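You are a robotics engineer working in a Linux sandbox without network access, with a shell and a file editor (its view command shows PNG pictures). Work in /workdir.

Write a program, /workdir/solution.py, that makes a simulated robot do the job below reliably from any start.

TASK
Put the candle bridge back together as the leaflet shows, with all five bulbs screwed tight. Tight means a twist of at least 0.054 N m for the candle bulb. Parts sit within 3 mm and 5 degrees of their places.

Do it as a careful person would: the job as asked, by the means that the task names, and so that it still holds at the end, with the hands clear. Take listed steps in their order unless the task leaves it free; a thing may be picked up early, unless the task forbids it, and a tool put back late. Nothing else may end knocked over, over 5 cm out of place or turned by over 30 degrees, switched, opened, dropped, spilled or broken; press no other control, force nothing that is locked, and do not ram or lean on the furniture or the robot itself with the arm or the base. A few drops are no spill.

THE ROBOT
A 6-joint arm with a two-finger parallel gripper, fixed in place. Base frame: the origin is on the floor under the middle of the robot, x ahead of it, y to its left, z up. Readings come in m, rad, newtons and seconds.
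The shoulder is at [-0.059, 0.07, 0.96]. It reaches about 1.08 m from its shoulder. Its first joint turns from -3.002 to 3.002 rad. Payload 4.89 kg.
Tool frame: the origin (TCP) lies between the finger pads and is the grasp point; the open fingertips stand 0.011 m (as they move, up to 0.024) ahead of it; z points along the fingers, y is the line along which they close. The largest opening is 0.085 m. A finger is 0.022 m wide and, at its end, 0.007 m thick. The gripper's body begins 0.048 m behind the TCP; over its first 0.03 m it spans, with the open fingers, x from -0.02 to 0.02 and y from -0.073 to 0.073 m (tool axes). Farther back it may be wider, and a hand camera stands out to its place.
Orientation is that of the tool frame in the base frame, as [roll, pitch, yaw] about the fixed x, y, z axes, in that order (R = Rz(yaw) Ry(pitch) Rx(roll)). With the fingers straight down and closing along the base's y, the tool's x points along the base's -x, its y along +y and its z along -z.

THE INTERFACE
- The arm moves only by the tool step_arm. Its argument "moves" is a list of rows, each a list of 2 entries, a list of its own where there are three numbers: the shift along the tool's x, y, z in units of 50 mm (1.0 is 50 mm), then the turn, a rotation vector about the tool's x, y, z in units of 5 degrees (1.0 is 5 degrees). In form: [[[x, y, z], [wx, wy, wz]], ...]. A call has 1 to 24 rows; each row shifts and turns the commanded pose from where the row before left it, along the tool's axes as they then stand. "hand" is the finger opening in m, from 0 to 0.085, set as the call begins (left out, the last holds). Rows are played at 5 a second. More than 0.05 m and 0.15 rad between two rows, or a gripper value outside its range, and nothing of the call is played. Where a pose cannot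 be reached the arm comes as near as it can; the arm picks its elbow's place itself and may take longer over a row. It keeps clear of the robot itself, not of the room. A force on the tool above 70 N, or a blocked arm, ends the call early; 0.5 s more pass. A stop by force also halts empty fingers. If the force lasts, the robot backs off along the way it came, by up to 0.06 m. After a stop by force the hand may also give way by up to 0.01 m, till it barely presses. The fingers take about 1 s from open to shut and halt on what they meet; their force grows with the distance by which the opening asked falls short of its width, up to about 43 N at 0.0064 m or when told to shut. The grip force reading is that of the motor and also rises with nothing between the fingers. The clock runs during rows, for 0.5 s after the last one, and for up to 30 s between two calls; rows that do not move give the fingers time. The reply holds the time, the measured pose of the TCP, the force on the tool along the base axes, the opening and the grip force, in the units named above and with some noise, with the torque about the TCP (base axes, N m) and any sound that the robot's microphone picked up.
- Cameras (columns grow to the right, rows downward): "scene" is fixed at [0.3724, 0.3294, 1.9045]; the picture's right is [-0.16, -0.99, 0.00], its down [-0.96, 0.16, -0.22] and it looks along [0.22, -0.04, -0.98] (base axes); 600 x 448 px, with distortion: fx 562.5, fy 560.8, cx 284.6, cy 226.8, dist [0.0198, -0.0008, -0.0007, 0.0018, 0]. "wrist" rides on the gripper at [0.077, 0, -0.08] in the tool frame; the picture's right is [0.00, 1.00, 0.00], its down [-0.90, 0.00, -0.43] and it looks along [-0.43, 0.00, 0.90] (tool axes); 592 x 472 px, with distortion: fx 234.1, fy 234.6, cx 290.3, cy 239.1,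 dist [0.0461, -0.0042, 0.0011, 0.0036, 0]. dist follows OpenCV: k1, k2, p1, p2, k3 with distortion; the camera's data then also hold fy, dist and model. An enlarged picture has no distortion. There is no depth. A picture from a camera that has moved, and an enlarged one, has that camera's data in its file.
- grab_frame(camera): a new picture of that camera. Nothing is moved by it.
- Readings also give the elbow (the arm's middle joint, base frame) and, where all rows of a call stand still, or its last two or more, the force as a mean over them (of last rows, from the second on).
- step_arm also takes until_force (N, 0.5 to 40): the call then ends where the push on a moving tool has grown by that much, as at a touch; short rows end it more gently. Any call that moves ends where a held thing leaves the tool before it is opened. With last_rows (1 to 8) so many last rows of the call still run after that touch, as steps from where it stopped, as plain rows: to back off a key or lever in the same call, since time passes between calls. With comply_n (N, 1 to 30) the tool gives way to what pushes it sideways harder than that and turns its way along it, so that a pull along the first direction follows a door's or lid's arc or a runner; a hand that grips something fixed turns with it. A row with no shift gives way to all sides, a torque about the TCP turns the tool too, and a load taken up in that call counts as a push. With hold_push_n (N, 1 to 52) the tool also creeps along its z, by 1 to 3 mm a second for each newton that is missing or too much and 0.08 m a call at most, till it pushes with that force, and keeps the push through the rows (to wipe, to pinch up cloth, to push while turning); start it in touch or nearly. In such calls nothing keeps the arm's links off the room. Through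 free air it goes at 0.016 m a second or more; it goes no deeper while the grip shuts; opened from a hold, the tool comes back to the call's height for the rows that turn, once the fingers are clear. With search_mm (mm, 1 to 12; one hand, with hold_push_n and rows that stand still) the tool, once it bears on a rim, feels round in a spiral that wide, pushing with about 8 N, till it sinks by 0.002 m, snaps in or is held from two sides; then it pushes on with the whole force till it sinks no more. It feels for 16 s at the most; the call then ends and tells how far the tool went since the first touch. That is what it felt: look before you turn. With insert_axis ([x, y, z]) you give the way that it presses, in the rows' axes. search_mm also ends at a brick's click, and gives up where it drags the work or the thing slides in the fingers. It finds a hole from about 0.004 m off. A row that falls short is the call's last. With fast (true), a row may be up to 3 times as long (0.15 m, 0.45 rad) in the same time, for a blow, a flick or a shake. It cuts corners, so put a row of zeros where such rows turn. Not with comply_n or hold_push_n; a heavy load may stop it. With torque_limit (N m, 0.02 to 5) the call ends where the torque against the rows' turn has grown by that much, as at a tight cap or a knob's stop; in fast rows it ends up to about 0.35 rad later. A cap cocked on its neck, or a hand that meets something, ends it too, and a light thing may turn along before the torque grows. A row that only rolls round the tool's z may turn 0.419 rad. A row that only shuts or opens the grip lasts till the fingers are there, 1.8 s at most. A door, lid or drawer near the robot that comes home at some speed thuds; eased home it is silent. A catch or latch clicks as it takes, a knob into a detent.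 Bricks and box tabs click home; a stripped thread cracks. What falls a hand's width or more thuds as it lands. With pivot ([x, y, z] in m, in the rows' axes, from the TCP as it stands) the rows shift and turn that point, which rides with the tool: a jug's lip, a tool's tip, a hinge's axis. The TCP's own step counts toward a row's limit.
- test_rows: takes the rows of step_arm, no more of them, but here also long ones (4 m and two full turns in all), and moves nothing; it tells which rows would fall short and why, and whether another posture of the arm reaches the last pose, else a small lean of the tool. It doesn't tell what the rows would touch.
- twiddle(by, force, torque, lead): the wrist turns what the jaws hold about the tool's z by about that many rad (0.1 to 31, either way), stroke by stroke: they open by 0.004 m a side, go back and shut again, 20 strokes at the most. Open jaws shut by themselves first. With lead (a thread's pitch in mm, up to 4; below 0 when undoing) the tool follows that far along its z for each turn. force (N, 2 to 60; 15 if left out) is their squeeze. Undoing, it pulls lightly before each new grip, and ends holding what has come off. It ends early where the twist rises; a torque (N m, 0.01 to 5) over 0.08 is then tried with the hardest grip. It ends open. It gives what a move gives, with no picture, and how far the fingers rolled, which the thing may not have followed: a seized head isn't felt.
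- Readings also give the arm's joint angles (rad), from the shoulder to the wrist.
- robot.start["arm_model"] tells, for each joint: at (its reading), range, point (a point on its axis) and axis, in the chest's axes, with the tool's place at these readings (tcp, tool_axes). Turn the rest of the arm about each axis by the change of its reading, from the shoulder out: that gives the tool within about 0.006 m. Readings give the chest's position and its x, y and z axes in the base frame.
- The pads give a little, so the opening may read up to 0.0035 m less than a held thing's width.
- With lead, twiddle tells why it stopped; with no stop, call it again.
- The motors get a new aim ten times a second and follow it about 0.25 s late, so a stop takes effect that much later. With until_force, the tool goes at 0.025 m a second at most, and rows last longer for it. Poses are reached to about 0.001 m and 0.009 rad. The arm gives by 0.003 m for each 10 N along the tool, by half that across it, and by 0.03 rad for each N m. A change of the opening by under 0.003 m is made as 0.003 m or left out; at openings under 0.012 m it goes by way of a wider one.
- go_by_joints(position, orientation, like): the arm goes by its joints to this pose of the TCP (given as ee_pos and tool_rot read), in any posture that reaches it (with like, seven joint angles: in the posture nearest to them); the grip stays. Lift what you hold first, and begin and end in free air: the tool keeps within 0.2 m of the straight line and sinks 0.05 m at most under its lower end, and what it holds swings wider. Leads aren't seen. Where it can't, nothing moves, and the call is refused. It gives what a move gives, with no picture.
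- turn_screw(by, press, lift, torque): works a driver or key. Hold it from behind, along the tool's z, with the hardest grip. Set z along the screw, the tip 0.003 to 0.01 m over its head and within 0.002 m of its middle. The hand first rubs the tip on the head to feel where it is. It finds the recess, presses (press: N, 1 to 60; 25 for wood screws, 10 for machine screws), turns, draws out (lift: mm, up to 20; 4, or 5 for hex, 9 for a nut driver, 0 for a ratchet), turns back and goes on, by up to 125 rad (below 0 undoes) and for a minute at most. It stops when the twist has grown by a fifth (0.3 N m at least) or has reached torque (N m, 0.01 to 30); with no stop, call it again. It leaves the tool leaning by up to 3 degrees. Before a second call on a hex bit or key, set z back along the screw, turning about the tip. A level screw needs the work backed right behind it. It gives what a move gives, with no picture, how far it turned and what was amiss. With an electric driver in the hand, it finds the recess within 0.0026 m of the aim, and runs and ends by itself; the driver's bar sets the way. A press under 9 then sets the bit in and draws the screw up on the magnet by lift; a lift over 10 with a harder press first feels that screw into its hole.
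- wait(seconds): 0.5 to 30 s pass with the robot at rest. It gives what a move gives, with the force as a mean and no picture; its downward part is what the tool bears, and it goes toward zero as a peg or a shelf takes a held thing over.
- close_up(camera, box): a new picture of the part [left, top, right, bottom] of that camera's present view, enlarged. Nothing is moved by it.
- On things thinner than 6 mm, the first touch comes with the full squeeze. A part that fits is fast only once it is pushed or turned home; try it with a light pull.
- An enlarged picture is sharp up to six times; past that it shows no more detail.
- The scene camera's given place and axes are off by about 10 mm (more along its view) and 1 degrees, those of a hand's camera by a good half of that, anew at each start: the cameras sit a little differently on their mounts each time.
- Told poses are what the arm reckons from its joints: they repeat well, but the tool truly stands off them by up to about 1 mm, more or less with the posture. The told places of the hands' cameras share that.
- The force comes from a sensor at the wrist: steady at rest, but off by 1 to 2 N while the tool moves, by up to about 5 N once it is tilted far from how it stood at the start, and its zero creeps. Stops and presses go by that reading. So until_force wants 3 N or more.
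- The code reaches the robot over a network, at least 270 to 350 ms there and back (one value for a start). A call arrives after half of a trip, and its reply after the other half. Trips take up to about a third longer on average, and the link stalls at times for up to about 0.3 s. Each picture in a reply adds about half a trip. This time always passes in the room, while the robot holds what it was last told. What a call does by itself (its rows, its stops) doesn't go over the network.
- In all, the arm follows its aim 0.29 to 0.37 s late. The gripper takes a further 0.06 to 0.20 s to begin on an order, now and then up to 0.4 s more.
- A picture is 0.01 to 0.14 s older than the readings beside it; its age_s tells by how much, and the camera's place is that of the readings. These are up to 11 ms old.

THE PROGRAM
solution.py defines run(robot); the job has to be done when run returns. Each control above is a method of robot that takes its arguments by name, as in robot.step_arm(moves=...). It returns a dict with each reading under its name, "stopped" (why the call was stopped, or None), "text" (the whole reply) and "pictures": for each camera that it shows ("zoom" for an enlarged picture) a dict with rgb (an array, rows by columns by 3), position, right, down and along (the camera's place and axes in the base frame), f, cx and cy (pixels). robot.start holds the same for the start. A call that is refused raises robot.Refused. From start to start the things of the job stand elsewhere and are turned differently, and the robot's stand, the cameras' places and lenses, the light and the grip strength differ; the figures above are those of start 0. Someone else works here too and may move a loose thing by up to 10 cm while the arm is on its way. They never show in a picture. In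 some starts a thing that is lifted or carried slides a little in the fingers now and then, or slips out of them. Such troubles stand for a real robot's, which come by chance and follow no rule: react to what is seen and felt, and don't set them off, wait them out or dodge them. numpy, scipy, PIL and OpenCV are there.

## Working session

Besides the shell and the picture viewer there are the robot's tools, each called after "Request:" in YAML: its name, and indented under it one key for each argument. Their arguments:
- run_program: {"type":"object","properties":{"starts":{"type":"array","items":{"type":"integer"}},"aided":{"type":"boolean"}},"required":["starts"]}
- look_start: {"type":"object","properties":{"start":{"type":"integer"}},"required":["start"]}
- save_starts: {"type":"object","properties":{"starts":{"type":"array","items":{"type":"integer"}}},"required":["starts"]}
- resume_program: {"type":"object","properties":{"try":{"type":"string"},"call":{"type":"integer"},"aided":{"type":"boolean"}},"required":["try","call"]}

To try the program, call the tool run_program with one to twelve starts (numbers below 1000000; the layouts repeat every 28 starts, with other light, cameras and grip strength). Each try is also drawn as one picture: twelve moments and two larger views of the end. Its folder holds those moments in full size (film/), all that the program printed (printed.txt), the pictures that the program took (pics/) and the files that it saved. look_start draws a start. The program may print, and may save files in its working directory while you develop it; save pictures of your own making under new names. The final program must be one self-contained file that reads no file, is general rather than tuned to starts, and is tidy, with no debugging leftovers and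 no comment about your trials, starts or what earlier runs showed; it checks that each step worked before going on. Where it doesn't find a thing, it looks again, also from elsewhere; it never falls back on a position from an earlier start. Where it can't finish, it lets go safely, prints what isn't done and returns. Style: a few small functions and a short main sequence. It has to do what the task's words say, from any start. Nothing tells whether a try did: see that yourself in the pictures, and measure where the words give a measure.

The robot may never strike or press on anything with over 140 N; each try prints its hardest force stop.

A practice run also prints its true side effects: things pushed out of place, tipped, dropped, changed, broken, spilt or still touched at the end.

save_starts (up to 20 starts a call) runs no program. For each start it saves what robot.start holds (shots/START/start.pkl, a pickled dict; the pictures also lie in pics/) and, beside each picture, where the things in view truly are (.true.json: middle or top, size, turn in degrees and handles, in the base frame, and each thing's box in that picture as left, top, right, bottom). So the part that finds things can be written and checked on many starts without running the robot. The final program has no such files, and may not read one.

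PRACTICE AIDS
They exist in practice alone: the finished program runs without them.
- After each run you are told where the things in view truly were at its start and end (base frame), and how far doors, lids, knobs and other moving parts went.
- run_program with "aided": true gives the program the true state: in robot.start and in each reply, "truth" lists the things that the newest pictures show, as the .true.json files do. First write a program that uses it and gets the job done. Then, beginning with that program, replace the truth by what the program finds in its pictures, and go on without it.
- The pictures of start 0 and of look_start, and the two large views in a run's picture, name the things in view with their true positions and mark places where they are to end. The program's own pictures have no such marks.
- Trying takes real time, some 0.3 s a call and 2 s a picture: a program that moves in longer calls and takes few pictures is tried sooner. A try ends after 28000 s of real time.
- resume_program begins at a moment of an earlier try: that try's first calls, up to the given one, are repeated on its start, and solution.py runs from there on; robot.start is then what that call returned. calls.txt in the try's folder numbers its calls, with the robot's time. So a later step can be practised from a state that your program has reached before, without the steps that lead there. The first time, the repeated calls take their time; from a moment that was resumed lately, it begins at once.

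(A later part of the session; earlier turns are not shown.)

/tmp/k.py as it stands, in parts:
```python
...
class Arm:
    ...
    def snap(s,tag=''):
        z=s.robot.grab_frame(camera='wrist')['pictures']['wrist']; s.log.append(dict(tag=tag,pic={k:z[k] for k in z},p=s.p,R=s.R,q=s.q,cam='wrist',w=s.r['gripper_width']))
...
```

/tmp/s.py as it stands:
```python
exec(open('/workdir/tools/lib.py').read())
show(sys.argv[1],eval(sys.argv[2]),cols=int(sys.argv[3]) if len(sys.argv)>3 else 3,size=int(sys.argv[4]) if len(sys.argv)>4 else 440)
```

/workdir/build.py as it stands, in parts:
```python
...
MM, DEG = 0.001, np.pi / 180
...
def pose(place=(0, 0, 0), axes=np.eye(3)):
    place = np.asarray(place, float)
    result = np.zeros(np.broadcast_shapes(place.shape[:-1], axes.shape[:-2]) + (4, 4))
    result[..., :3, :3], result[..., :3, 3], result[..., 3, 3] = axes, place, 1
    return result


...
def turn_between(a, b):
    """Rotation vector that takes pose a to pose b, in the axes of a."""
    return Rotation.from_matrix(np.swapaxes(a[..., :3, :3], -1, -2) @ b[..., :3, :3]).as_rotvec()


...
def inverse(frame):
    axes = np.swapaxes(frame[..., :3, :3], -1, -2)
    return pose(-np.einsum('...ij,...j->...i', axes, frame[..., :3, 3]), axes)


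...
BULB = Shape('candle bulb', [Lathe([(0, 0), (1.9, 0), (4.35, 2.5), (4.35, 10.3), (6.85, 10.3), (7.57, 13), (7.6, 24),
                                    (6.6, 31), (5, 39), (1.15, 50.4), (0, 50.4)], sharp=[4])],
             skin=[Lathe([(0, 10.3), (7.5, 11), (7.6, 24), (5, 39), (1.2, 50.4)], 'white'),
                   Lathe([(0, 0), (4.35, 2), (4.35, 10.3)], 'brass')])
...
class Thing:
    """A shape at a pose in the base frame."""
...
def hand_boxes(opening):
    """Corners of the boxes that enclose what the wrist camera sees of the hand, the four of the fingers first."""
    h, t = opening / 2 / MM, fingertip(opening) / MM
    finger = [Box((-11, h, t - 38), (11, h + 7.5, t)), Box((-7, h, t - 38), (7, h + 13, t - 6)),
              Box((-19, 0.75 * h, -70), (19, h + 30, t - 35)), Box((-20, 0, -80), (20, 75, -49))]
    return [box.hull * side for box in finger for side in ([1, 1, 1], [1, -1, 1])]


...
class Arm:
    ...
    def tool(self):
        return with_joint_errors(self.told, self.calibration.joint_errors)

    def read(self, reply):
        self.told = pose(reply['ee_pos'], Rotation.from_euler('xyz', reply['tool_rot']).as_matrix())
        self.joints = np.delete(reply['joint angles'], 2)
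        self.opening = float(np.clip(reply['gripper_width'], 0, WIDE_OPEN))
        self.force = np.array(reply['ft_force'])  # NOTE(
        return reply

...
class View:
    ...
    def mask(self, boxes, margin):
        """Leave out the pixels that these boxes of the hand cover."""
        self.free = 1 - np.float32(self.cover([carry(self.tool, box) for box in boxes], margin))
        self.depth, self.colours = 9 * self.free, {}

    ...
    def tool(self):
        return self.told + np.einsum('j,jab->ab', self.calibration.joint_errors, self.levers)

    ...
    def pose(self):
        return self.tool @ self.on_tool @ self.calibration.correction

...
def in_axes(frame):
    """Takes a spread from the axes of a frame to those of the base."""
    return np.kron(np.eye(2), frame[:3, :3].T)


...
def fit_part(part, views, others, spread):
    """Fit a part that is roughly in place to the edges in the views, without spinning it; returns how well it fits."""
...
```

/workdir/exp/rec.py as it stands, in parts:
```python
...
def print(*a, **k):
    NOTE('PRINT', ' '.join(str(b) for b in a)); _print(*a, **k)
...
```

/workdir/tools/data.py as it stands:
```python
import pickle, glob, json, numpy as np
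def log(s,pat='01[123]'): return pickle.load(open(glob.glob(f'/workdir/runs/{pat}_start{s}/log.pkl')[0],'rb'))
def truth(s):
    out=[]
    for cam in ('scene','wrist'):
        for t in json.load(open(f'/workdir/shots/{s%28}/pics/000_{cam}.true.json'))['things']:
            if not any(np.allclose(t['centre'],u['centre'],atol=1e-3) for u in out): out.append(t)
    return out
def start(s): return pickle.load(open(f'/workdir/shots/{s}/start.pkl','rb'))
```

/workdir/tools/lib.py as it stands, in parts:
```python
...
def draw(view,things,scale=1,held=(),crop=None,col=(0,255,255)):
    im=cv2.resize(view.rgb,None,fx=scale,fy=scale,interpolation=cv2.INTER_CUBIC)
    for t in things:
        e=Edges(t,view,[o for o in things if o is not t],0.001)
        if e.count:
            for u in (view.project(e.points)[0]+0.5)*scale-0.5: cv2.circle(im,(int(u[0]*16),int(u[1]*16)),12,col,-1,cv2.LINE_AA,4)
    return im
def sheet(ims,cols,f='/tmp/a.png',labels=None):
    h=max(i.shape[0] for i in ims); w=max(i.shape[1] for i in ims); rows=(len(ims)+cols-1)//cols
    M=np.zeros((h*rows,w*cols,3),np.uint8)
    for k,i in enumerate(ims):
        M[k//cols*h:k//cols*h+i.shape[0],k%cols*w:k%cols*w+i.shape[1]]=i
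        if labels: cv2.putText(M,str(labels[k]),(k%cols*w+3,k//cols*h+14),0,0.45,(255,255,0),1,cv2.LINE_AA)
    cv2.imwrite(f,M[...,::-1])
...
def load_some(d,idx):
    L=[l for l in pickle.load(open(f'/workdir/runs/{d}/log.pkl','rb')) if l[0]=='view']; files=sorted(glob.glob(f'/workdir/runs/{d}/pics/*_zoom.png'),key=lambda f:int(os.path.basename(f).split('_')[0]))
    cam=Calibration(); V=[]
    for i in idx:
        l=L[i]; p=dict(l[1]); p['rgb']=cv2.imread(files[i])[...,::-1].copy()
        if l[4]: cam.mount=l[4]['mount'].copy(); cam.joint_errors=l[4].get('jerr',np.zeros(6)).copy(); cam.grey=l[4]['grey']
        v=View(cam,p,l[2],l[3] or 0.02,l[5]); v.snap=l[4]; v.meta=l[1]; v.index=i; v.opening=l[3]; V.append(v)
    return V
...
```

View /tmp/a.png

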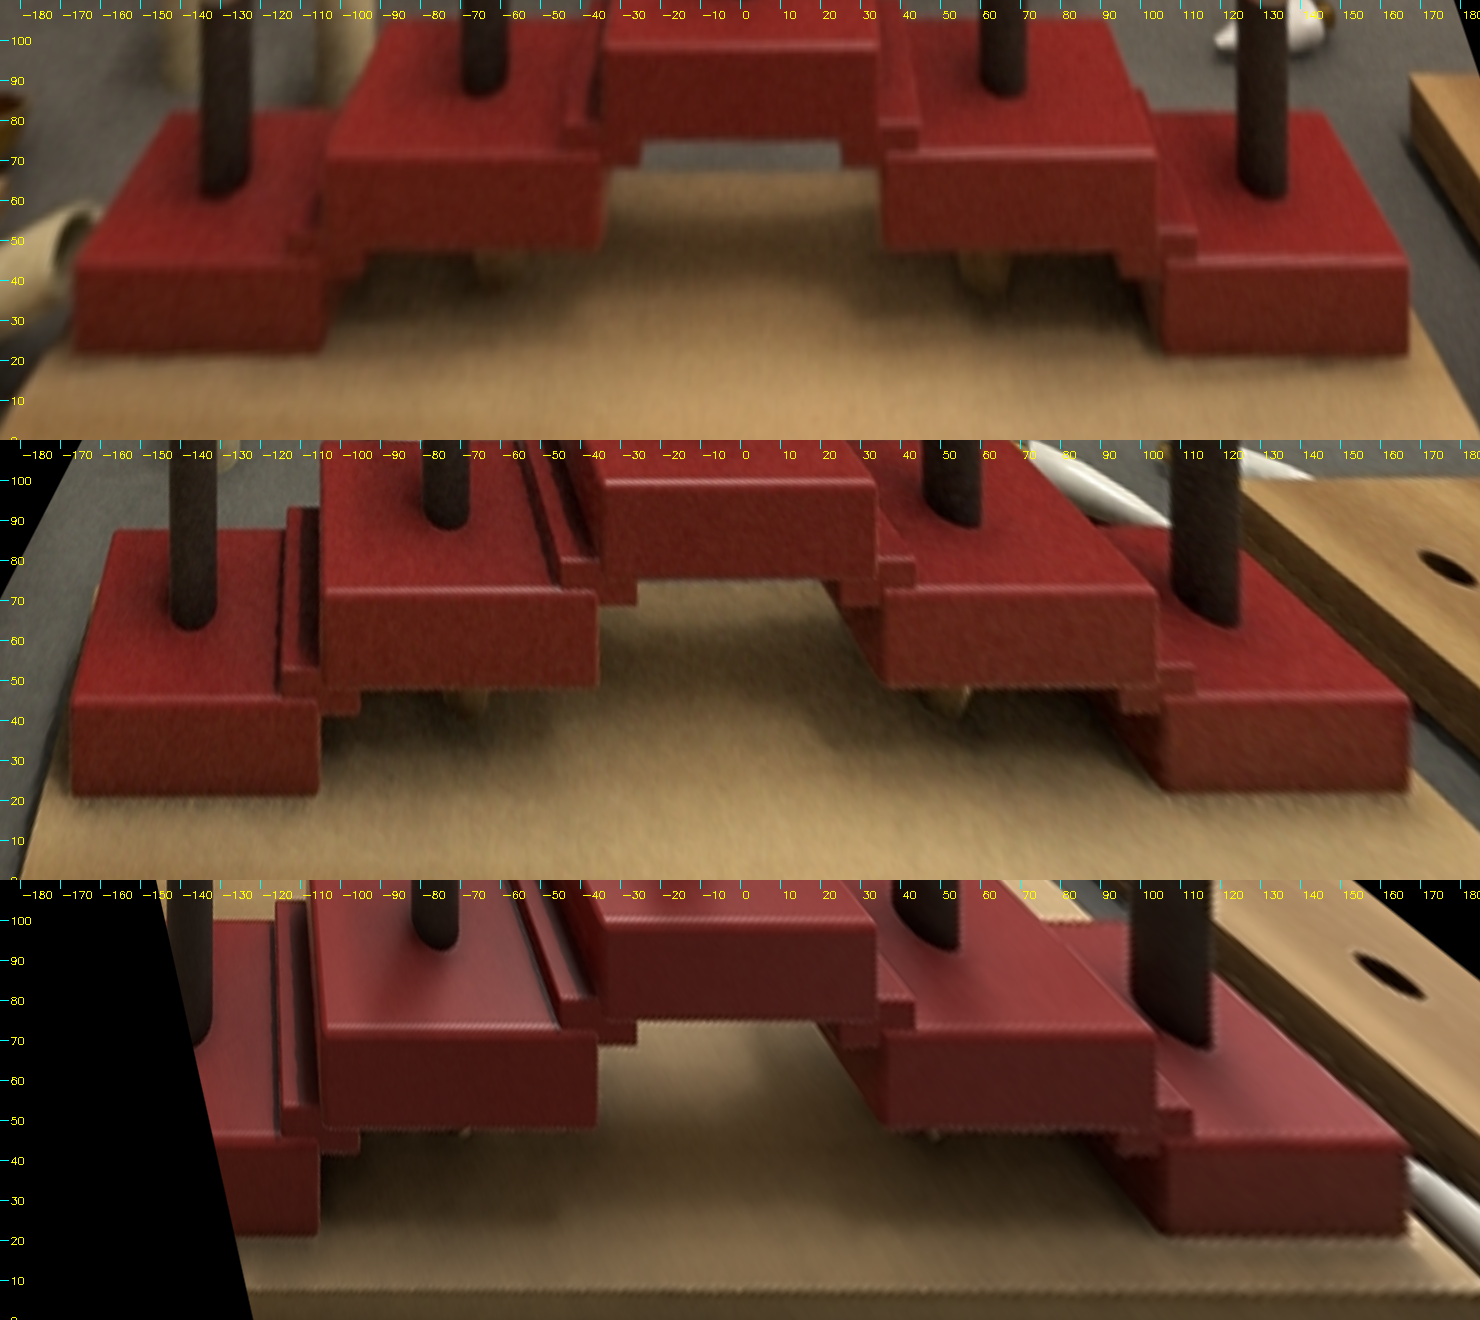

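```bash
cd /workdir && grep -E "^v(10[6-9]|11[0-3]|13[6-9]|140) " runs/036_start77/notes.txt | cut -c1-170; python3 /tmp/s.py 036_start77 "[110,111,137,138]" 2 700
```

```text
v106 c316 inspect <bulb [412 337 747] t90> [<bulb [412 336 748] t90>] []
v106 c316 plan cost 2.3 tilt 50/40 w 15.2+5.0
v107 c318 pre <bulb [412 336 748] t90> 0.99 (0.66 -0.00 0.00)
v107 c320 grip None 0.96 15.20 15.20 (-1.30 1.50 1.30)
v108 c324 held <bulb [585 162 925] t21> 0.67 (-0.94 -0.75 0.00) 21.29
v109 c325 slid (0.86) (1.38 0.79 0.00)
v109 c325 bridge <bridge [556 231 823] t0>
v110 c327 held <bulb [586 162 923] t0> 0.90 (-0.46 -0.05 0.23) 0.56
v111 c328 slid (0.94) (0.01 -0.24 0.00)
v111 c328 bridge <bridge [556 231 823] t0>
v111 c329 insert stopped in row 8: FORCE 0.30 8.00 (0.33 -0.86) (0.80 0.60 1.20)
v111 c330 feel stopped in row 1: it sank and bears again, or is held from two sides 9.09 (1.73 -6.66) (1.30 0.00 1.20)
v112 c333 held <bulb [586 161 923] t1> 0.90 (-0.19 0.10 0.14) 0.23
v113 c334 slid (0.94) (-0.31 0.35 0.00)
v113 c334 bridge <bridge [555 231 823] t0>
v113 c335 insert stopped in row 8: FORCE 0.52 8.00 (-0.11 -0.21) (1.00 0.20 0.90)
v113 c336 feel stopped in row 1: it sank and bears again, or is held from two sides 9.02 (-1.41 -6.91) (1.00 0.00 1.50)
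v136 c413 pre <tree [ 728 -152  778] t0> 0.79 (-0.59 0.05 0.00)
v136 c415 grip None 0.37 31.20 31.80 (-0.20 -0.20 0.40)
v137 c419 held <tree [525 334 818] t0> 0.80 (-0.59 -0.74 0.69) 0.49
v138 c420 slid (0.92) (0.16 -0.48 0.00)
v138 c420 bridge <bridge [556 230 822] t0>
v138 c421 insert None 8.17 8.00 (-0.09 0.34) (-0.80 0.10 0.10)
v139 c424 slid (0.79) (-0.17 0.64 0.00)
v139 c424 bridge <bridge [555 230 822] t0>
v139 c424 sits <tree [524 335 785] t0> 0.79 (-0.13 -0.09 0.47) 0.24
```

View /tmp/a.png

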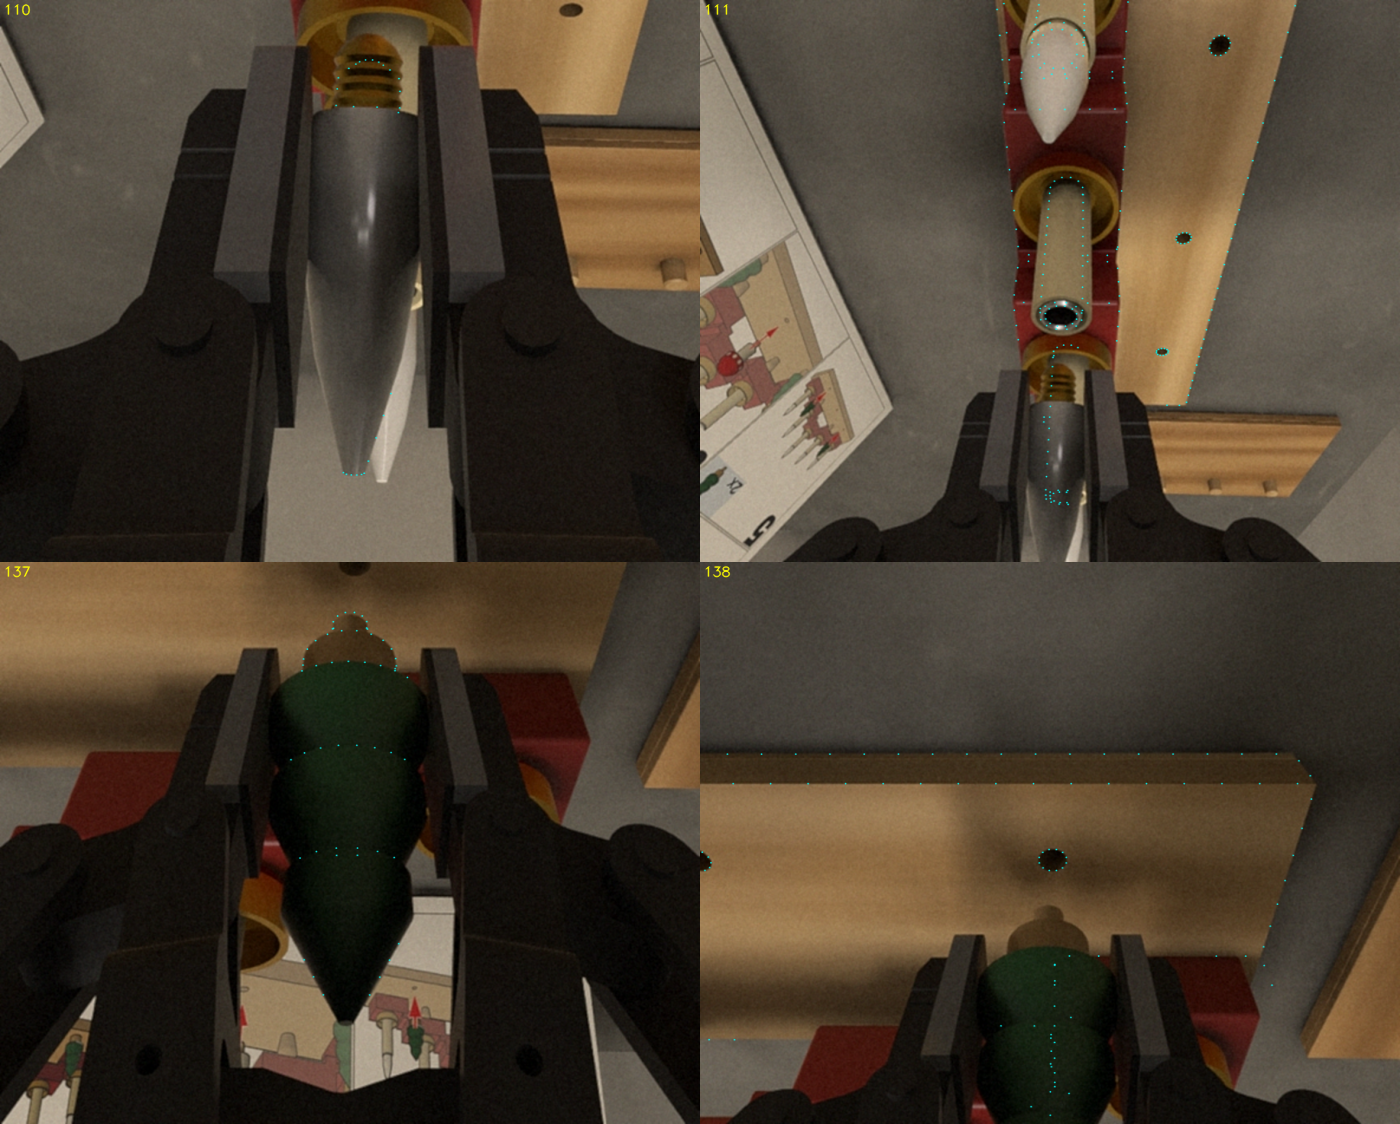

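```bash
cd /workdir && cat src/65_parts.py; grep -h " held " runs/03[026]_start*/notes.txt runs/02[3-4]_start*/notes.txt | awk '{print $4, $(NF-4), $NF}' | python3 -c "
import sys,collections,numpy as np
D=collections.defaultdict(list)
for l in sys.stdin:
    a=l.split()
    try: D[a[0]].append((float(a[1]),float(a[2])))
    except: pass
for k,v in D.items():
    v=np.array(v); print(k,len(v),'merit',np.percentile(v[:,0],[0,5,50]).round(2),'angle',np.percentile(v[:,1],[50,90]).round(1),'big',[tuple(x) for x in v[v[:,1]>4].round(2).tolist()])"
```

```text
# ---------------------------------------------------------------- finding the loose parts

RESTING_LEANS = {RING: [0], FIR: [0, 0, 99], TOADSTOOL: [0, 0, 70], SLEEVE: [0, 0, 90], BULB: [90]}
FLOORS, BLOCK_TOPS = [0, 0, 0, 0, 11, 12, 21], [21, 45, 72, 99]
PEG_LENGTH = {RING: 0, SLEEVE: 0, FIR: 12 * MM, TOADSTOOL: 12 * MM, BULB: 10.3 * MM}


def set_down(shape, leans, floors):
    """Poses of a part that leans by these angles, in random directions, with its lowest point at these heights."""
    frames = random_yaws(len(leans)) @ pose(axes=turn(X * leans[:, None]))
    return shifted(frames, (floors - carry(frames, shape.hull)[..., 2].min(1))[:, None] * UP)


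def misfit(shape, frames, things):
    """How far the part floats over the things or sinks into them (a peg may be in a hole), for each pose."""
    gaps = distance_to(things, carry(frames, shape.hull), 30 * MM)
    peg = (shape.hull[:, 2] < PEG_LENGTH[shape] - 0.05 * MM) & (frames[:, 2, 2, None] > 0.98)
    return np.maximum(gaps.min(1), -np.where(peg, 0, gaps).min(1))


def end_over_end(part):
    return Thing(part.shape, nudged(part.pose, np.concatenate([[0, 0, 0], np.pi * part.pose[:3, 0]]), part.middle))


def fit_part(part, views, others, spread):
    """Fit a part that is roughly in place to the edges in the views, without spinning it; returns how well it fits."""
    views, across = [view for view in views if view.holds(part.middle)], part.pose[:3, 0]
    align(part, views, others, spread / 2)
    support = refine(part, views, others, spread, (1.5, 1, 0.6, 0.5))
    part.pose = pose(part.pose[:3, 3], axes_from(part.axis, across))
    return support


def plainly_gone(part, views):
    """Tells whether the views show other colours where a part should be."""
    matched, seen = ColourSearch(part.shape, views).tally(part.pose[None])
    return matched[0] < -0.1 * part.shape.one_side and matched[0] < -0.3 * seen[0]


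def likeliest(search, seeds, spread, table, others):
    """The part that the best seeds lead to, either way round, and its merit from colour, edges and footing."""
    shape, fits = search.shape, []
    seeds = seeds[np.argsort(-search.match(seeds))[:60]]
    seeds = seeds[np.argsort(np.maximum(misfit(shape, seeds, [table, *others]), 3 * MM), kind='stable')[:3]]
    first = Thing(shape, search.best(seeds, 1.7 * spread))
    for part in [first, end_over_end(first)] if shape in (RING, BULB) else [first]:
        part.pose = search.improve(part.pose, spread, 5, 100)
        support = fit_part(part, search.maps, others, spread + free_pose(0.3 * MM, 0.5 * DEG))
        unsound = ramp(misfit(shape, part.pose[None], [table, *others])[0], 2 * MM, 12 * MM)
        upside_down = part.axis[2] < -0.5
        fits.append((support + 0.3 * search.share(part) - 0.3 * unsound - 0.12 * upside_down, part))
    return max(fits, key=lambda fit: fit[0])


def find_kind(shape, views, table, known, region, thorough):
    """All parts of one kind whose middles lie in a region (a test for points); a thorough search includes the bridge."""
    search, found, misses, count = ColourSearch(shape, views), [], 0, 5000 if thorough else 2500
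    bridges = [thing for thing in known if thing.shape is BRIDGE]
    search.rule_out(without(known, *bridges) if thorough and shape is not TOADSTOOL else known, but='wood')
    search.rule_out(bridges if shape is SLEEVE and not thorough else [])

    def seeds(leans):
        floors = table.pose[2, 3] + RANDOM.choice(FLOORS + BLOCK_TOPS if thorough else FLOORS, count) * MM
        frames = search.seeds(set_down(shape, leans * DEG, floors))
        return frames[region(carry(frames, shape.middle[None])[:, 0])]

    while misses < (12 if thorough else 7):
        resting, leaning = seeds(RANDOM.choice(RESTING_LEANS[shape], count)), seeds(RANDOM.uniform(0, 115, count))
        if min(len(resting), len(leaning)) < 3 or search.match(resting).max() < 0.12 * shape.one_side:
            misses += 3
            continue
        merit, part = likeliest(search, resting, on_table(3 * MM, 7 * DEG), table, known + found)
        if merit < 1.05:
            other_merit, other = likeliest(search, leaning, free_pose(3 * MM, 7 * DEG), table, known + found)
            if other_merit > merit + 0.06:
                merit, part = other_merit, other
        if merit > 0.62 and search.share(part) > 0.1:
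            found.append(part)
        else:
            misses += 1
        search.rule_out([part])
    return found


def bulbs_in_holes(views, known, region):
    """Bulbs that stand in holes. They take on the wood's tint, so that little of their colour is asked for."""
    search, found = ColourSearch(BULB, views), []
    for frame in [thing.pose @ pose(opening.at - 9 * MM * UP) for thing in known for opening in thing.shape.holes]:
        bulb = Thing(BULB, frame)
        vacant = distance_to([thing for thing in known if thing.shape in RESTING_LEANS], bulb.middle[None], 20 * MM)[0] > 8 * MM
        if vacant and region(bulb.middle) and search.share(bulb) > -0.4:
            support = fit_part(bulb, views, known, np.diag([1 * MM, 1 * MM, 2 * MM, 2 * DEG, 2 * DEG, 0]))
            NOTE('hole', bulb, search.share(bulb), support)
            found += [bulb] if support + 0.3 * search.share(bulb) > 0.42 else []
    return found


def find_parts(views, table, known, region, thorough=False):
    """The loose parts that the views show in a region."""
    for view in views:
        view.hide_behind(known)
    found = []
    for shape in RESTING_LEANS:
        found += find_kind(shape, views, table, known + found, region, thorough)
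    return found + bulbs_in_holes(views, known + found, region)


def fit_in_hand(part, view):
    """How well the held part fits a picture, and the part: as it was taken, unless it has plainly slid in the fingers."""
    rocking = 0.3 if part.shape is RING else 0.1

    def spread(shift, lean):
        return np.diag([shift * MM, 0.3 * MM, shift * MM, *np.array([rocking, 1, rocking]) * lean * DEG]) @ in_axes(view.tool)

    def rough(frame):
        seen = Thing(part.shape, frame)
        align(seen, [view], [], spread(2, 4))
        return refine(seen, [view], [], spread(3, 8), (2, 1.5, 1)), seen

    def polished(seen, rounds, doubt):
        supports = [fit_part(seen, [view], [], spread(1.5, 4)) for _ in range(rounds)]
        return supports[-1] - doubt, seen

    fits = [polished(Thing(part.shape, part.pose), 1, 0)]
    if fits[0][0] < 0.85:
        slid = nudged(part.pose, RANDOM.standard_normal((100, 6)) @ spread(5, 12), view.tool[:3, 3])
        fits += [polished(seen, 3, 0.08) for _, seen in sorted(map(rough, slid), key=lambda fit: -fit[0])[:4]]
    return max(fits, key=lambda fit: fit[0])
<ring 87 merit [0.76 0.84 0.9 ] angle [0.4 1.1] big [(0.76, 10.65), (0.89, 22.29), (0.89, 23.75)]
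<sleeve 70 merit [0.54 0.79 0.9 ] angle [0.2 0.6] big []
<bulb 84 merit [0.66 0.79 0.92] angle [0.9 2.3] big [(0.66, 5.05), (0.91, 33.16), (0.94, 4.78), (0.83, 29.38), (0.81, 40.08), (0.86, 5.93), (0.67, 21.29)]
<tree 18 merit [0.72 0.72 0.8 ] angle [0.9 1.3] big []
<toadstool 9 merit [0.76 0.78 0.89] angle [1.4 1.8] big []Traceback (most recent call last):
  File "<string>", line 9, in <module>
    v=np.array(v); print(k,len(v),'merit',np.percentile(v[:,0],[0,5,50]).round(2),'angle',np.percentile(v[:,1],[50,90]).round(1),'big',[tuple(x) for x in v[v[:,1]>4].round(2).tolist()])
                                                        ~^^^^^
IndexError: too many indices for array: array is 1-dimensional, but 2 were indexed
```

```bash
cd /workdir && grep -n " held <bulb" runs/03[026]_start*/notes.txt runs/02[3-4]_start*/notes.txt | awk '$NF>4' | cut -c1-140; cat > /tmp/f1.py <<'E'
exec(open('/workdir/tools/lib.py').read())
ims=[]
for i in 108,110,112:
    v=load_some('036_start77',[i])[0]; v.mask(hand_boxes(v.opening)[:4],0.5*MM)
    g0=load_some('036_start77',[108])[0].snap['grip']
    part=Thing(BULB,v.tool@inverse(g0)); a=Thing(BULB,part.pose)
    s=[fit_part(a,[v],[],np.diag([1.5*MM,0.3*MM,1.5*MM,0.4*DEG,4*DEG,0.4*DEG])@in_axes(v.tool)) for _ in range(3)]
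    print(i,s,turn_between(part.pose@g0,a.pose@g0)/DEG,(a.middle-part.middle)@v.tool[:3,:3]/MM)
    ims+=[draw(v,[part],2)[:,330:850],draw(v,[a],2)[:,330:850]] if i<112 else []
sheet([cv2.resize(i,None,fx=0.75,fy=0.75,interpolation=cv2.INTER_AREA) for i in ims],4)
E
python3 /tmp/f1.py
```

```text
runs/036_start58/notes.txt:163:v105 c294 held <bulb [715  42 895] t5> 0.66 (-0.32 -0.02 0.68) 5.05
runs/036_start58/notes.txt:193:v141 c383 held <bulb [530 249 905] t33> 0.91 (-5.06 0.19 -8.98) 33.16
runs/036_start58/notes.txt:213:v166 c440 held <bulb [522 253 896] t5> 0.94 (-0.29 -0.44 -1.24) 4.78
runs/036_start58/notes.txt:240:v179 c499 held <bulb [520 264 902] t29> 0.83 (-3.08 0.57 -7.11) 29.38
runs/036_start58/notes.txt:267:v207 c573 held <bulb [523 273 907] t40> 0.81 (-11.20 0.18 -8.45) 40.08
runs/036_start76/notes.txt:168:v101 c303 held <bulb [302 615 922] t6> 0.86 (1.75 0.94 -1.73) 5.93
runs/036_start77/notes.txt:187:v108 c324 held <bulb [585 162 925] t21> 0.67 (-0.94 -0.75 0.00) 21.29
108 [np.float64(0.589093691403914), np.float64(0.6164481896148721), np.float64(0.7322865689403173)] [-1.412  1.13   1.171] [-1.353 -0.813  0.803]
110 [np.float64(0.6769686972292732), np.float64(0.7481308955714812), np.float64(0.7480915086902619)] [-0.672 -2.048  0.56 ] [ 2.074 -0.57  -3.463]
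112 [np.float64(0.9397661969311142), np.float64(0.9340661318309595), np.float64(0.9193061199050355)] [-1.255  0.94   1.039] [-0.828 -0.826  0.217]
```

View /tmp/a.png

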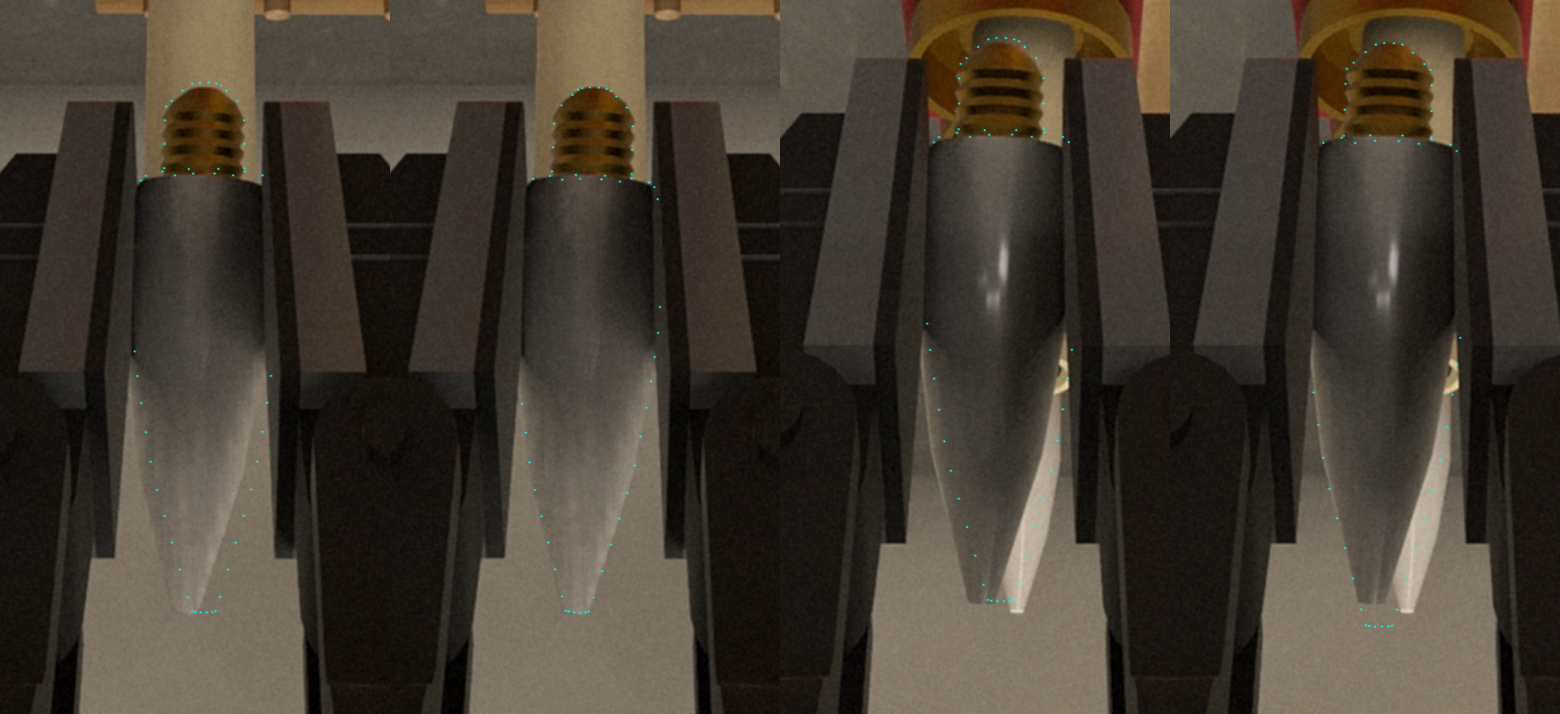

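```bash
cd /workdir && wc -l src/*.py && cat tools/build.sh && cat src/10_base.py src/20_shapes.py
```

```text
   104 src/10_base.py
   223 src/20_shapes.py
   222 src/30_arm.py
   128 src/40_view.py
   173 src/50_fit.py
   100 src/60_scene.py
   129 src/65_parts.py
    78 src/70_plan.py
   347 src/75_grasp.py
   580 src/80_job.py
  2084 total
#!/bin/bash
cd /workdir; python3 - "$@" <<'P'
import glob,sys
s='\n'.join(open(f).read() for f in sorted(glob.glob('src/*.py')))
for f in sys.argv[1:]: s+='\n'+open(f).read()
compile(s,'solution.py','exec'); open('solution.py','w').write(s)
P
"""Put the candle bridge together: drip rings, sleeves, bulbs (screwed tight), firs and the toadstool.

Every thing on the table has a shape model. The models are fitted to pictures of the wrist camera, and
grasps and paths are planned against them. Lengths are in m, except in the shape tables (mm).
"""
import functools
import itertools
from collections import namedtuple

import cv2
import numpy as np
from scipy.optimize import least_squares
from scipy.spatial.transform import Rotation

MM, DEG = 0.001, np.pi / 180
X, Y, UP = np.eye(3)
RANDOM = np.random.default_rng(1)


class Trouble(Exception):
    """A step did not work; the caller may look again and try anew."""


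class Astray(Trouble):
    """Something is not where it is thought to be; the whole table needs another look."""


# ---------------------------------------------------------------- geometry

def dot(a, b):
    return np.einsum('...i,...i->...', a, b)


def length(v):
    return np.sqrt(dot(v, v))


def unit(v):
    return v / np.maximum(length(v), 1e-12)[..., None]


def angle(a, b):
    return np.arccos(np.clip(dot(unit(a), unit(b)), -1, 1))


def heading(yaw, rise=0.0):
    """Unit vectors of the given compass direction and angle over the horizon."""
    return np.stack(np.broadcast_arrays(np.cos(yaw) * np.cos(rise), np.sin(yaw) * np.cos(rise), np.sin(rise)), -1)


def pose(place=(0, 0, 0), axes=np.eye(3)):
    place = np.asarray(place, float)
    result = np.zeros(np.broadcast_shapes(place.shape[:-1], axes.shape[:-2]) + (4, 4))
    result[..., :3, :3], result[..., :3, 3], result[..., 3, 3] = axes, place, 1
    return result


def turn(vector):
    vector = np.asarray(vector, float)
    return Rotation.from_rotvec(vector.reshape(-1, 3)).as_matrix().reshape(vector.shape + (3,))


def turn_between(a, b):
    """Rotation vector that takes pose a to pose b, in the axes of a."""
    return Rotation.from_matrix(np.swapaxes(a[..., :3, :3], -1, -2) @ b[..., :3, :3]).as_rotvec()


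def axes_from(z, towards_x):
    y = unit(np.cross(z, towards_x))
    return np.stack(np.broadcast_arrays(np.cross(y, z), y, z), -1)


def inverse(frame):
    axes = np.swapaxes(frame[..., :3, :3], -1, -2)
    return pose(-np.einsum('...ij,...j->...i', axes, frame[..., :3, 3]), axes)


def carry(frame, points):
    """Points of a frame (or of each of many frames) in the outer frame."""
    origin = frame[..., None, :3, 3] if frame.ndim > 2 else frame[:3, 3]
    return points @ np.swapaxes(frame[..., :3, :3], -1, -2) + origin


def shifted(frame, by):
    return pose(frame[..., :3, 3] + by, frame[..., :3, :3])


def nudged(frame, change, about):
    """The frame shifted by change[:3] and turned by change[3:] about a point, all in outer axes."""
    rotation = turn(change[..., 3:])
    arm = np.einsum('...ij,...j->...i', rotation, frame[..., :3, 3] - about)
    return pose(about + change[..., :3] + arm, rotation @ frame[..., :3, :3])


def spaced(start, end, step):
    """Middles of the equal pieces, each at most a step long, between two points."""
    start, end = np.atleast_1d(start).astype(float), np.atleast_1d(end).astype(float)
    count = max(1, int(np.ceil(length(end - start) / step)))
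    return start + (end - start) * ((np.arange(count) + 0.5) / count)[:, None]


def ramp(values, zero, one):
    return np.clip((values - zero) / (one - zero), 0, 1)


# ---------------------------------------------------------------- shapes

class Box:
    """A cuboid between two corners (mm); the colour is that of its top."""

    def __init__(self, low, high, colour=None, seen=True):
        self.low, self.high = np.array(low) * MM, np.array(high) * MM
        self.colour, self.seen = colour, seen
        self.hull = np.array(list(itertools.product(*zip(self.low, self.high))))

    def distance(self, points):
        over = np.maximum(self.low - points, points - self.high)
        return length(np.maximum(over, 0)) + np.minimum(functools.reduce(np.maximum, over.T), 0)

    def outline(self, eye, step):
        edges = [(a, b) for a, b in itertools.combinations(self.hull, 2) if np.count_nonzero(a - b) == 1]
        lines = [spaced(a, b, step) for a, b in edges]
        return np.vstack(lines), np.vstack([0 * line + unit(b - a) for line, (a, b) in zip(lines, edges)])

    def patches(self):
        xs, ys = (spaced(self.low[k], self.high[k], 0.025)[:, 0] for k in (0, 1))
        points = np.array(list(itertools.product(xs, ys, [self.high[2]])))
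        return points, 0 * points + UP * np.prod((self.high - self.low)[:2]) / len(points)


class Lathe:
    """A turned body with an upright axis; the profile (radius, height in mm) runs outward at the bottom.

    The corners of the profile with the given numbers (or else all) are sharp enough to be seen as rims.
    """
    CELL, MARGIN = 0.2 * MM, 20 * MM

    def __init__(self, profile, colour=None, at=(0, 0, 0), seen=True, sharp=None):
        self.profile, self.at = np.array(profile, float) * MM, np.array(at) * MM
        self.colour, self.seen = colour, seen
        self.sides = list(zip(self.profile, self.profile[1:]))
        self.sharp = range(len(profile)) if sharp is None else sharp
        self.hull = np.vstack([self.circle(r, z, 12)[0] for r, z in self.profile])
        self.low, self.high = self.hull.min(0), self.hull.max(0)
        self.corner = np.array([0, self.profile[:, 1].min() - self.MARGIN])
        size = np.int32((self.profile.max(0) + self.MARGIN - self.corner) / self.CELL)
        solid = np.zeros(size[::-1], np.uint8)
        cv2.fillPoly(solid, [np.int32(np.round((self.profile - self.corner) / self.CELL))], 1)
        outside, inside = (cv2.distanceTransform(mask, cv2.DIST_L2, 5) for mask in (1 - solid, solid))
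        self.table = (outside - np.maximum(inside - 1, 0)) * self.CELL

    def circle(self, radius, height, count):
        outward = heading((np.arange(count) + 0.5) * 2 * np.pi / count)
        return self.at + radius * outward + height * UP, outward

    def distance(self, points):
        local = points - self.at
        cells = (np.stack([np.hypot(local[..., 0], local[..., 1]), local[..., 2]], -1) - self.corner) / self.CELL
        near = np.clip(cells, 0, np.array(self.table.shape[::-1]) - 1)
        column, row = np.moveaxis(np.int32(near + 0.5), -1, 0)
        return self.table[row, column] + length(cells - near) * self.CELL

    def outline(self, eye, step):
        """Points and tangents of the rims and of the lines where the surface turns away from the eye."""
        points, tangents, eye = [], [], eye - self.at
        for k in np.flatnonzero(self.profile[:-1, 0] > 0):
            rim, outward = self.circle(*self.profile[k], max(12, int(2 * np.pi * self.profile[k, 0] / step)))
            before, after = (dot((b - a)[1] * outward - (b - a)[0] * UP, eye + self.at - rim) for a, b in (self.sides[k - 1], self.sides[k]))
            shown = (before * after < 0) | (k in self.sharp)
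            points.append(rim[shown])
            tangents.append(np.cross(UP, outward[shown]))
        for a, b in self.sides:
            (r, z), (dr, dz) = spaced(a, b, min(step, 5 * MM)).T, unit(b - a)
            cosine = (r[0] + dr * (eye[2] - z[0]) / dz) / max(np.hypot(*eye[:2]), 1e-6) if dz > 0.1 else 1
            for side in (-1, 1) if abs(cosine) < 1 and length(b - a) > 1.5 * MM else ():
                outward = heading(np.arctan2(eye[1], eye[0]) + side * np.arccos(cosine))
                points.append(self.at + r[:, None] * outward + z[:, None] * UP)
                tangents.append(np.tile(dr * outward + dz * UP, (len(r), 1)))
        return np.vstack(points), np.vstack(tangents)

    def patches(self):
        """Points of the surface with their normals, which are as long as the patches are large."""
        points, normals = [], []
        for a, b in self.sides:
            stations = spaced(a, b, 7 * MM)
            dr, dz = (b - a) / len(stations)
            for r, z in stations:
                ring, outward = self.circle(r, z, 8 if r < 12 * MM else 14)
                points.append(ring)
                normals.append((dz * outward - dr * UP) * 2 * np.pi * r / len(ring))
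        return np.vstack(points), np.vstack(normals)


class Shape:
    """A kind of thing: solid pieces, the holes seen in them, and the coloured skin by which it is found."""

    def __init__(self, name, pieces, holes=(), skin=None, step=3 * MM):
        self.name, self.pieces, self.holes, self.step = name, pieces, holes, step
        self.hull = np.vstack([piece.hull for piece in pieces])
        self.low, self.high = self.hull.min(0), self.hull.max(0)
        self.middle, self.corners = (self.low + self.high) / 2, Box(self.low / MM, self.high / MM).hull
        self.skin = [(piece.colour, *piece.patches()) for piece in skin or pieces if piece.colour]
        self.colour = self.skin[0][0] if self.skin else None
        self.one_side = sum(length(normals).sum() for _, _, normals in self.skin) / 4

    def distance(self, points, reach):
        """Signed distance of the points from the surface, capped at the reach."""
        result = np.full(len(points), reach)
        x, y, z = np.ascontiguousarray(points.T)
        for piece in self.pieces:
            low, high = piece.low - reach, piece.high + reach
            near = np.flatnonzero((x > low[0]) & (x < high[0]) & (y > low[1]) & (y < high[1]) & (z > low[2]) & (z < high[2]))
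            if len(near):
                result[near] = np.minimum(result[near], piece.distance(points[near]))
        return result

    def outline(self, eye):
        lines = [piece.outline(eye, self.step) for piece in [*self.pieces, *self.holes] if piece.seen]
        return np.vstack([points for points, _ in lines]), np.vstack([tangents for _, tangents in lines])


def rod(radius, height, at, **more):
    return Lathe([(0, 0), (radius, 0), (radius, height), (0, height)], at=at, **more)


def hole(radius, at):
    return Lathe([(radius, 0), (0, 0)], at=at)


RING = Shape('drip ring', [Lathe([(7.05, 0), (13, 0), (19.7, 3), (19.7, 12), (17.7, 12), (17.7, 7), (11, 4), (7.05, 4),
                                  (7.05, 0)], sharp=[3, 4, 7])],
             skin=[Lathe([(7, 1), (19.7, 3), (19.7, 12), (7, 9)], 'brass')])
SLEEVE = Shape('candle sleeve', [Lathe([(8, 0), (9.22, 0), (9.22, 59.5), (8, 59.5), (7, 58.5), (7, 1), (8, 0)],
                                       sharp=[1, 2, 4, 5])],
               skin=[Lathe([(7, 0), (9.2, 0), (9.2, 59.5), (7, 59.5)], 'cream')])
BULB = Shape('candle bulb', [Lathe([(0, 0), (1.9, 0), (4.35, 2.5), (4.35, 10.3), (6.85, 10.3), (7.57, 13), (7.6, 24),
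                                    (6.6, 31), (5, 39), (1.15, 50.4), (0, 50.4)], sharp=[4])],
             skin=[Lathe([(0, 10.3), (7.5, 11), (7.6, 24), (5, 39), (1.2, 50.4)], 'white'),
                   Lathe([(0, 0), (4.35, 2), (4.35, 10.3)], 'brass')])
FIR = Shape('fir tree', [Lathe([(0, 0), (4, 0), (4, 12), (10, 12), (10, 26), (15.9, 26), (15.9, 30.9), (10.2, 42),
                                (13.45, 42), (13.45, 46.9), (7.9, 57), (9.95, 57), (9.95, 61.9), (1, 75), (0, 75)],
                               sharp=[1, 3, 5])],
            skin=[Lathe([(10, 26), (15.9, 26), (15.5, 31), (12, 47), (9, 62), (1, 75)], 'green')])
TOADSTOOL = Shape('toadstool', [Lathe([(0, 0), (4, 0), (4, 12), (9.6, 12), (8.55, 36), (16.95, 36), (16.95, 44.5),
                                       (13.5, 50), (8.7, 54), (4, 56), (0, 56)], sharp=[1, 3, 5])],
                  skin=[Lathe([(8.5, 36), (17, 36), (17, 44.5), (13.5, 50), (4, 56), (0, 56)], 'red'),
                        Lathe([(4, 12), (9.6, 12), (9.3, 20)], 'white')])

POSTS = [(-140, 30, 108.8), (140, 30, 108.8), (-70, 30, 135.8), (70, 30, 135.8), (0, 30, 162.8)]
BRIDGE_HOLES = [(-105, -32, 20), (105, -32, 20), (0, -32, 20)]
BRIDGE_MARKS = np.array([*POSTS, *BRIDGE_HOLES]) * MM
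POST_LENGTH = 64
BRIDGE_BLOCKS = [Box((x - 34.5, 8.5, z - 88), (x + 34.5, 51.5, z - POST_LENGTH), 'red') for x, _, z in POSTS]
BRIDGE = Shape('candle bridge',
               [Box((-175, -58, 3), (175, 58, 20), 'wood'), *BRIDGE_BLOCKS,
                *[rod(6.5, POST_LENGTH, (x, y, z - POST_LENGTH)) for x, y, z in POSTS]],
               holes=[hole(4.1, at) for at in BRIDGE_HOLES] + [hole(4.9, at) for at in POSTS],
               skin=[*BRIDGE_BLOCKS, Box((-175, -58, 0), (175, 0, 20), 'wood')], step=10 * MM)
PEG_BOARD = Shape('peg board', [Box((-75, -140, 0), (75, 140, 12), 'wood'),
                                *[rod(6.25, 13, (-42, y, 12), colour='wood') for y in range(-110, 111, 55)]], step=10 * MM)
HOLE_BOARD = Shape('hole board', [Box((-75, -140, 0), (75, 140, 22), 'wood')],
                   holes=[hole(5.25, (-40, y, 22)) for y in range(-110, 111, 55)]
                   + [hole(4.5, (35, y, 22)) for y in (-90, 0, 90)], step=10 * MM)
VALVE_RACK = Shape('valve rack', [Box((-90, -150, 0), (90, 150, 24), 'wood'), Box((6, -122, 24), (34, -102, 44)),
                                  *[rod(19, top - 24, (x, y, 24), seen=False) for x in (-62, 0, 62)
                                    for y, top in ((-34, 82), (38, 95), (113, 113))]], step=10 * MM)
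LEAFLET = Shape('leaflet', [Box((-210, 0, -3), (210, 301, 0))], step=15 * MM,
                skin=[*[Box((x - 38, y, -1), (x + 38, y + 22, 0), 'print') for x in (-150, -50, 50, 150) for y in (48, 173)],
                      *[Box((-200, y, -1), (200, y + 20, 0), 'paper') for y in (115, 235)]])
LEAFLET_SLOPE = 60.4 * DEG
TABLE = Shape('table', [Box((0, 0, -30), (2400, 700, 0))], step=15 * MM)
SURROUNDINGS = Shape('wall and radio', [Box((-500, -1000, -700), (0, 1500, 1500)), Box((1175, 130, 0), (1800, 420, 140)),
                                        Box((1140, 430, 0), (1800, 660, 280))])
TABLE_FROM_RACK = pose((-1.052, -0.198, 0))


class Thing:
    """A shape at a pose in the base frame."""

    def __init__(self, shape, frame):
        self.shape, self.pose = shape, frame

    @property
    def middle(self):
        return carry(self.pose, self.shape.middle)

    @property
    def axis(self):
        return self.pose[:3, 2]

    @property
    def hull(self):
        return carry(self.pose, self.shape.hull)

    def distance(self, points, reach):
        return self.shape.distance(carry(inverse(self.pose), points), reach)


def without(things, *left_out):
    return [thing for thing in things if thing not in left_out]


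def distance_to(things, points, reach):
    """Distance of each point from the nearest of the things, capped at the reach."""
    flat = points.reshape(-1, 3)
    result = np.full(len(flat), reach)
    x, y, z = columns = np.ascontiguousarray(flat.T)
    least, most = columns.min(1, initial=np.inf), columns.max(1, initial=-np.inf)
    for thing in things:
        corners = thing.pose[:3, :3] @ thing.shape.corners.T + thing.pose[:3, 3:]
        low, high = corners.min(1) - reach, corners.max(1) + reach
        if np.all(low < most) and np.all(high > least):
            near = np.flatnonzero((z < high[2]) & (x > low[0]) & (x < high[0]) & (y > low[1]) & (y < high[1]))
            if len(near):
                result[near] = np.minimum(result[near], thing.distance(flat[near], reach))
    return result.reshape(points.shape[:-1])


SIGHT_STEPS = np.concatenate([[1, 2, 3.2, 4.6, 6.2, 8, 10, 12.5, 15, 18], np.arange(22, 130, 6), np.arange(130, 320, 10)]) * MM


def in_sight(points, eye, things):
    """Tells for each point whether no thing lies between it and the eye."""
    along = np.minimum(SIGHT_STEPS, length(eye - points)[..., None])
    rays = points[..., None, :] + along[..., None] * unit(eye - points)[..., None, :]
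    return np.all(distance_to(things, rays, 5 * MM) > np.minimum(0.025 * along - 0.45 * MM, 3 * MM), -1)
```

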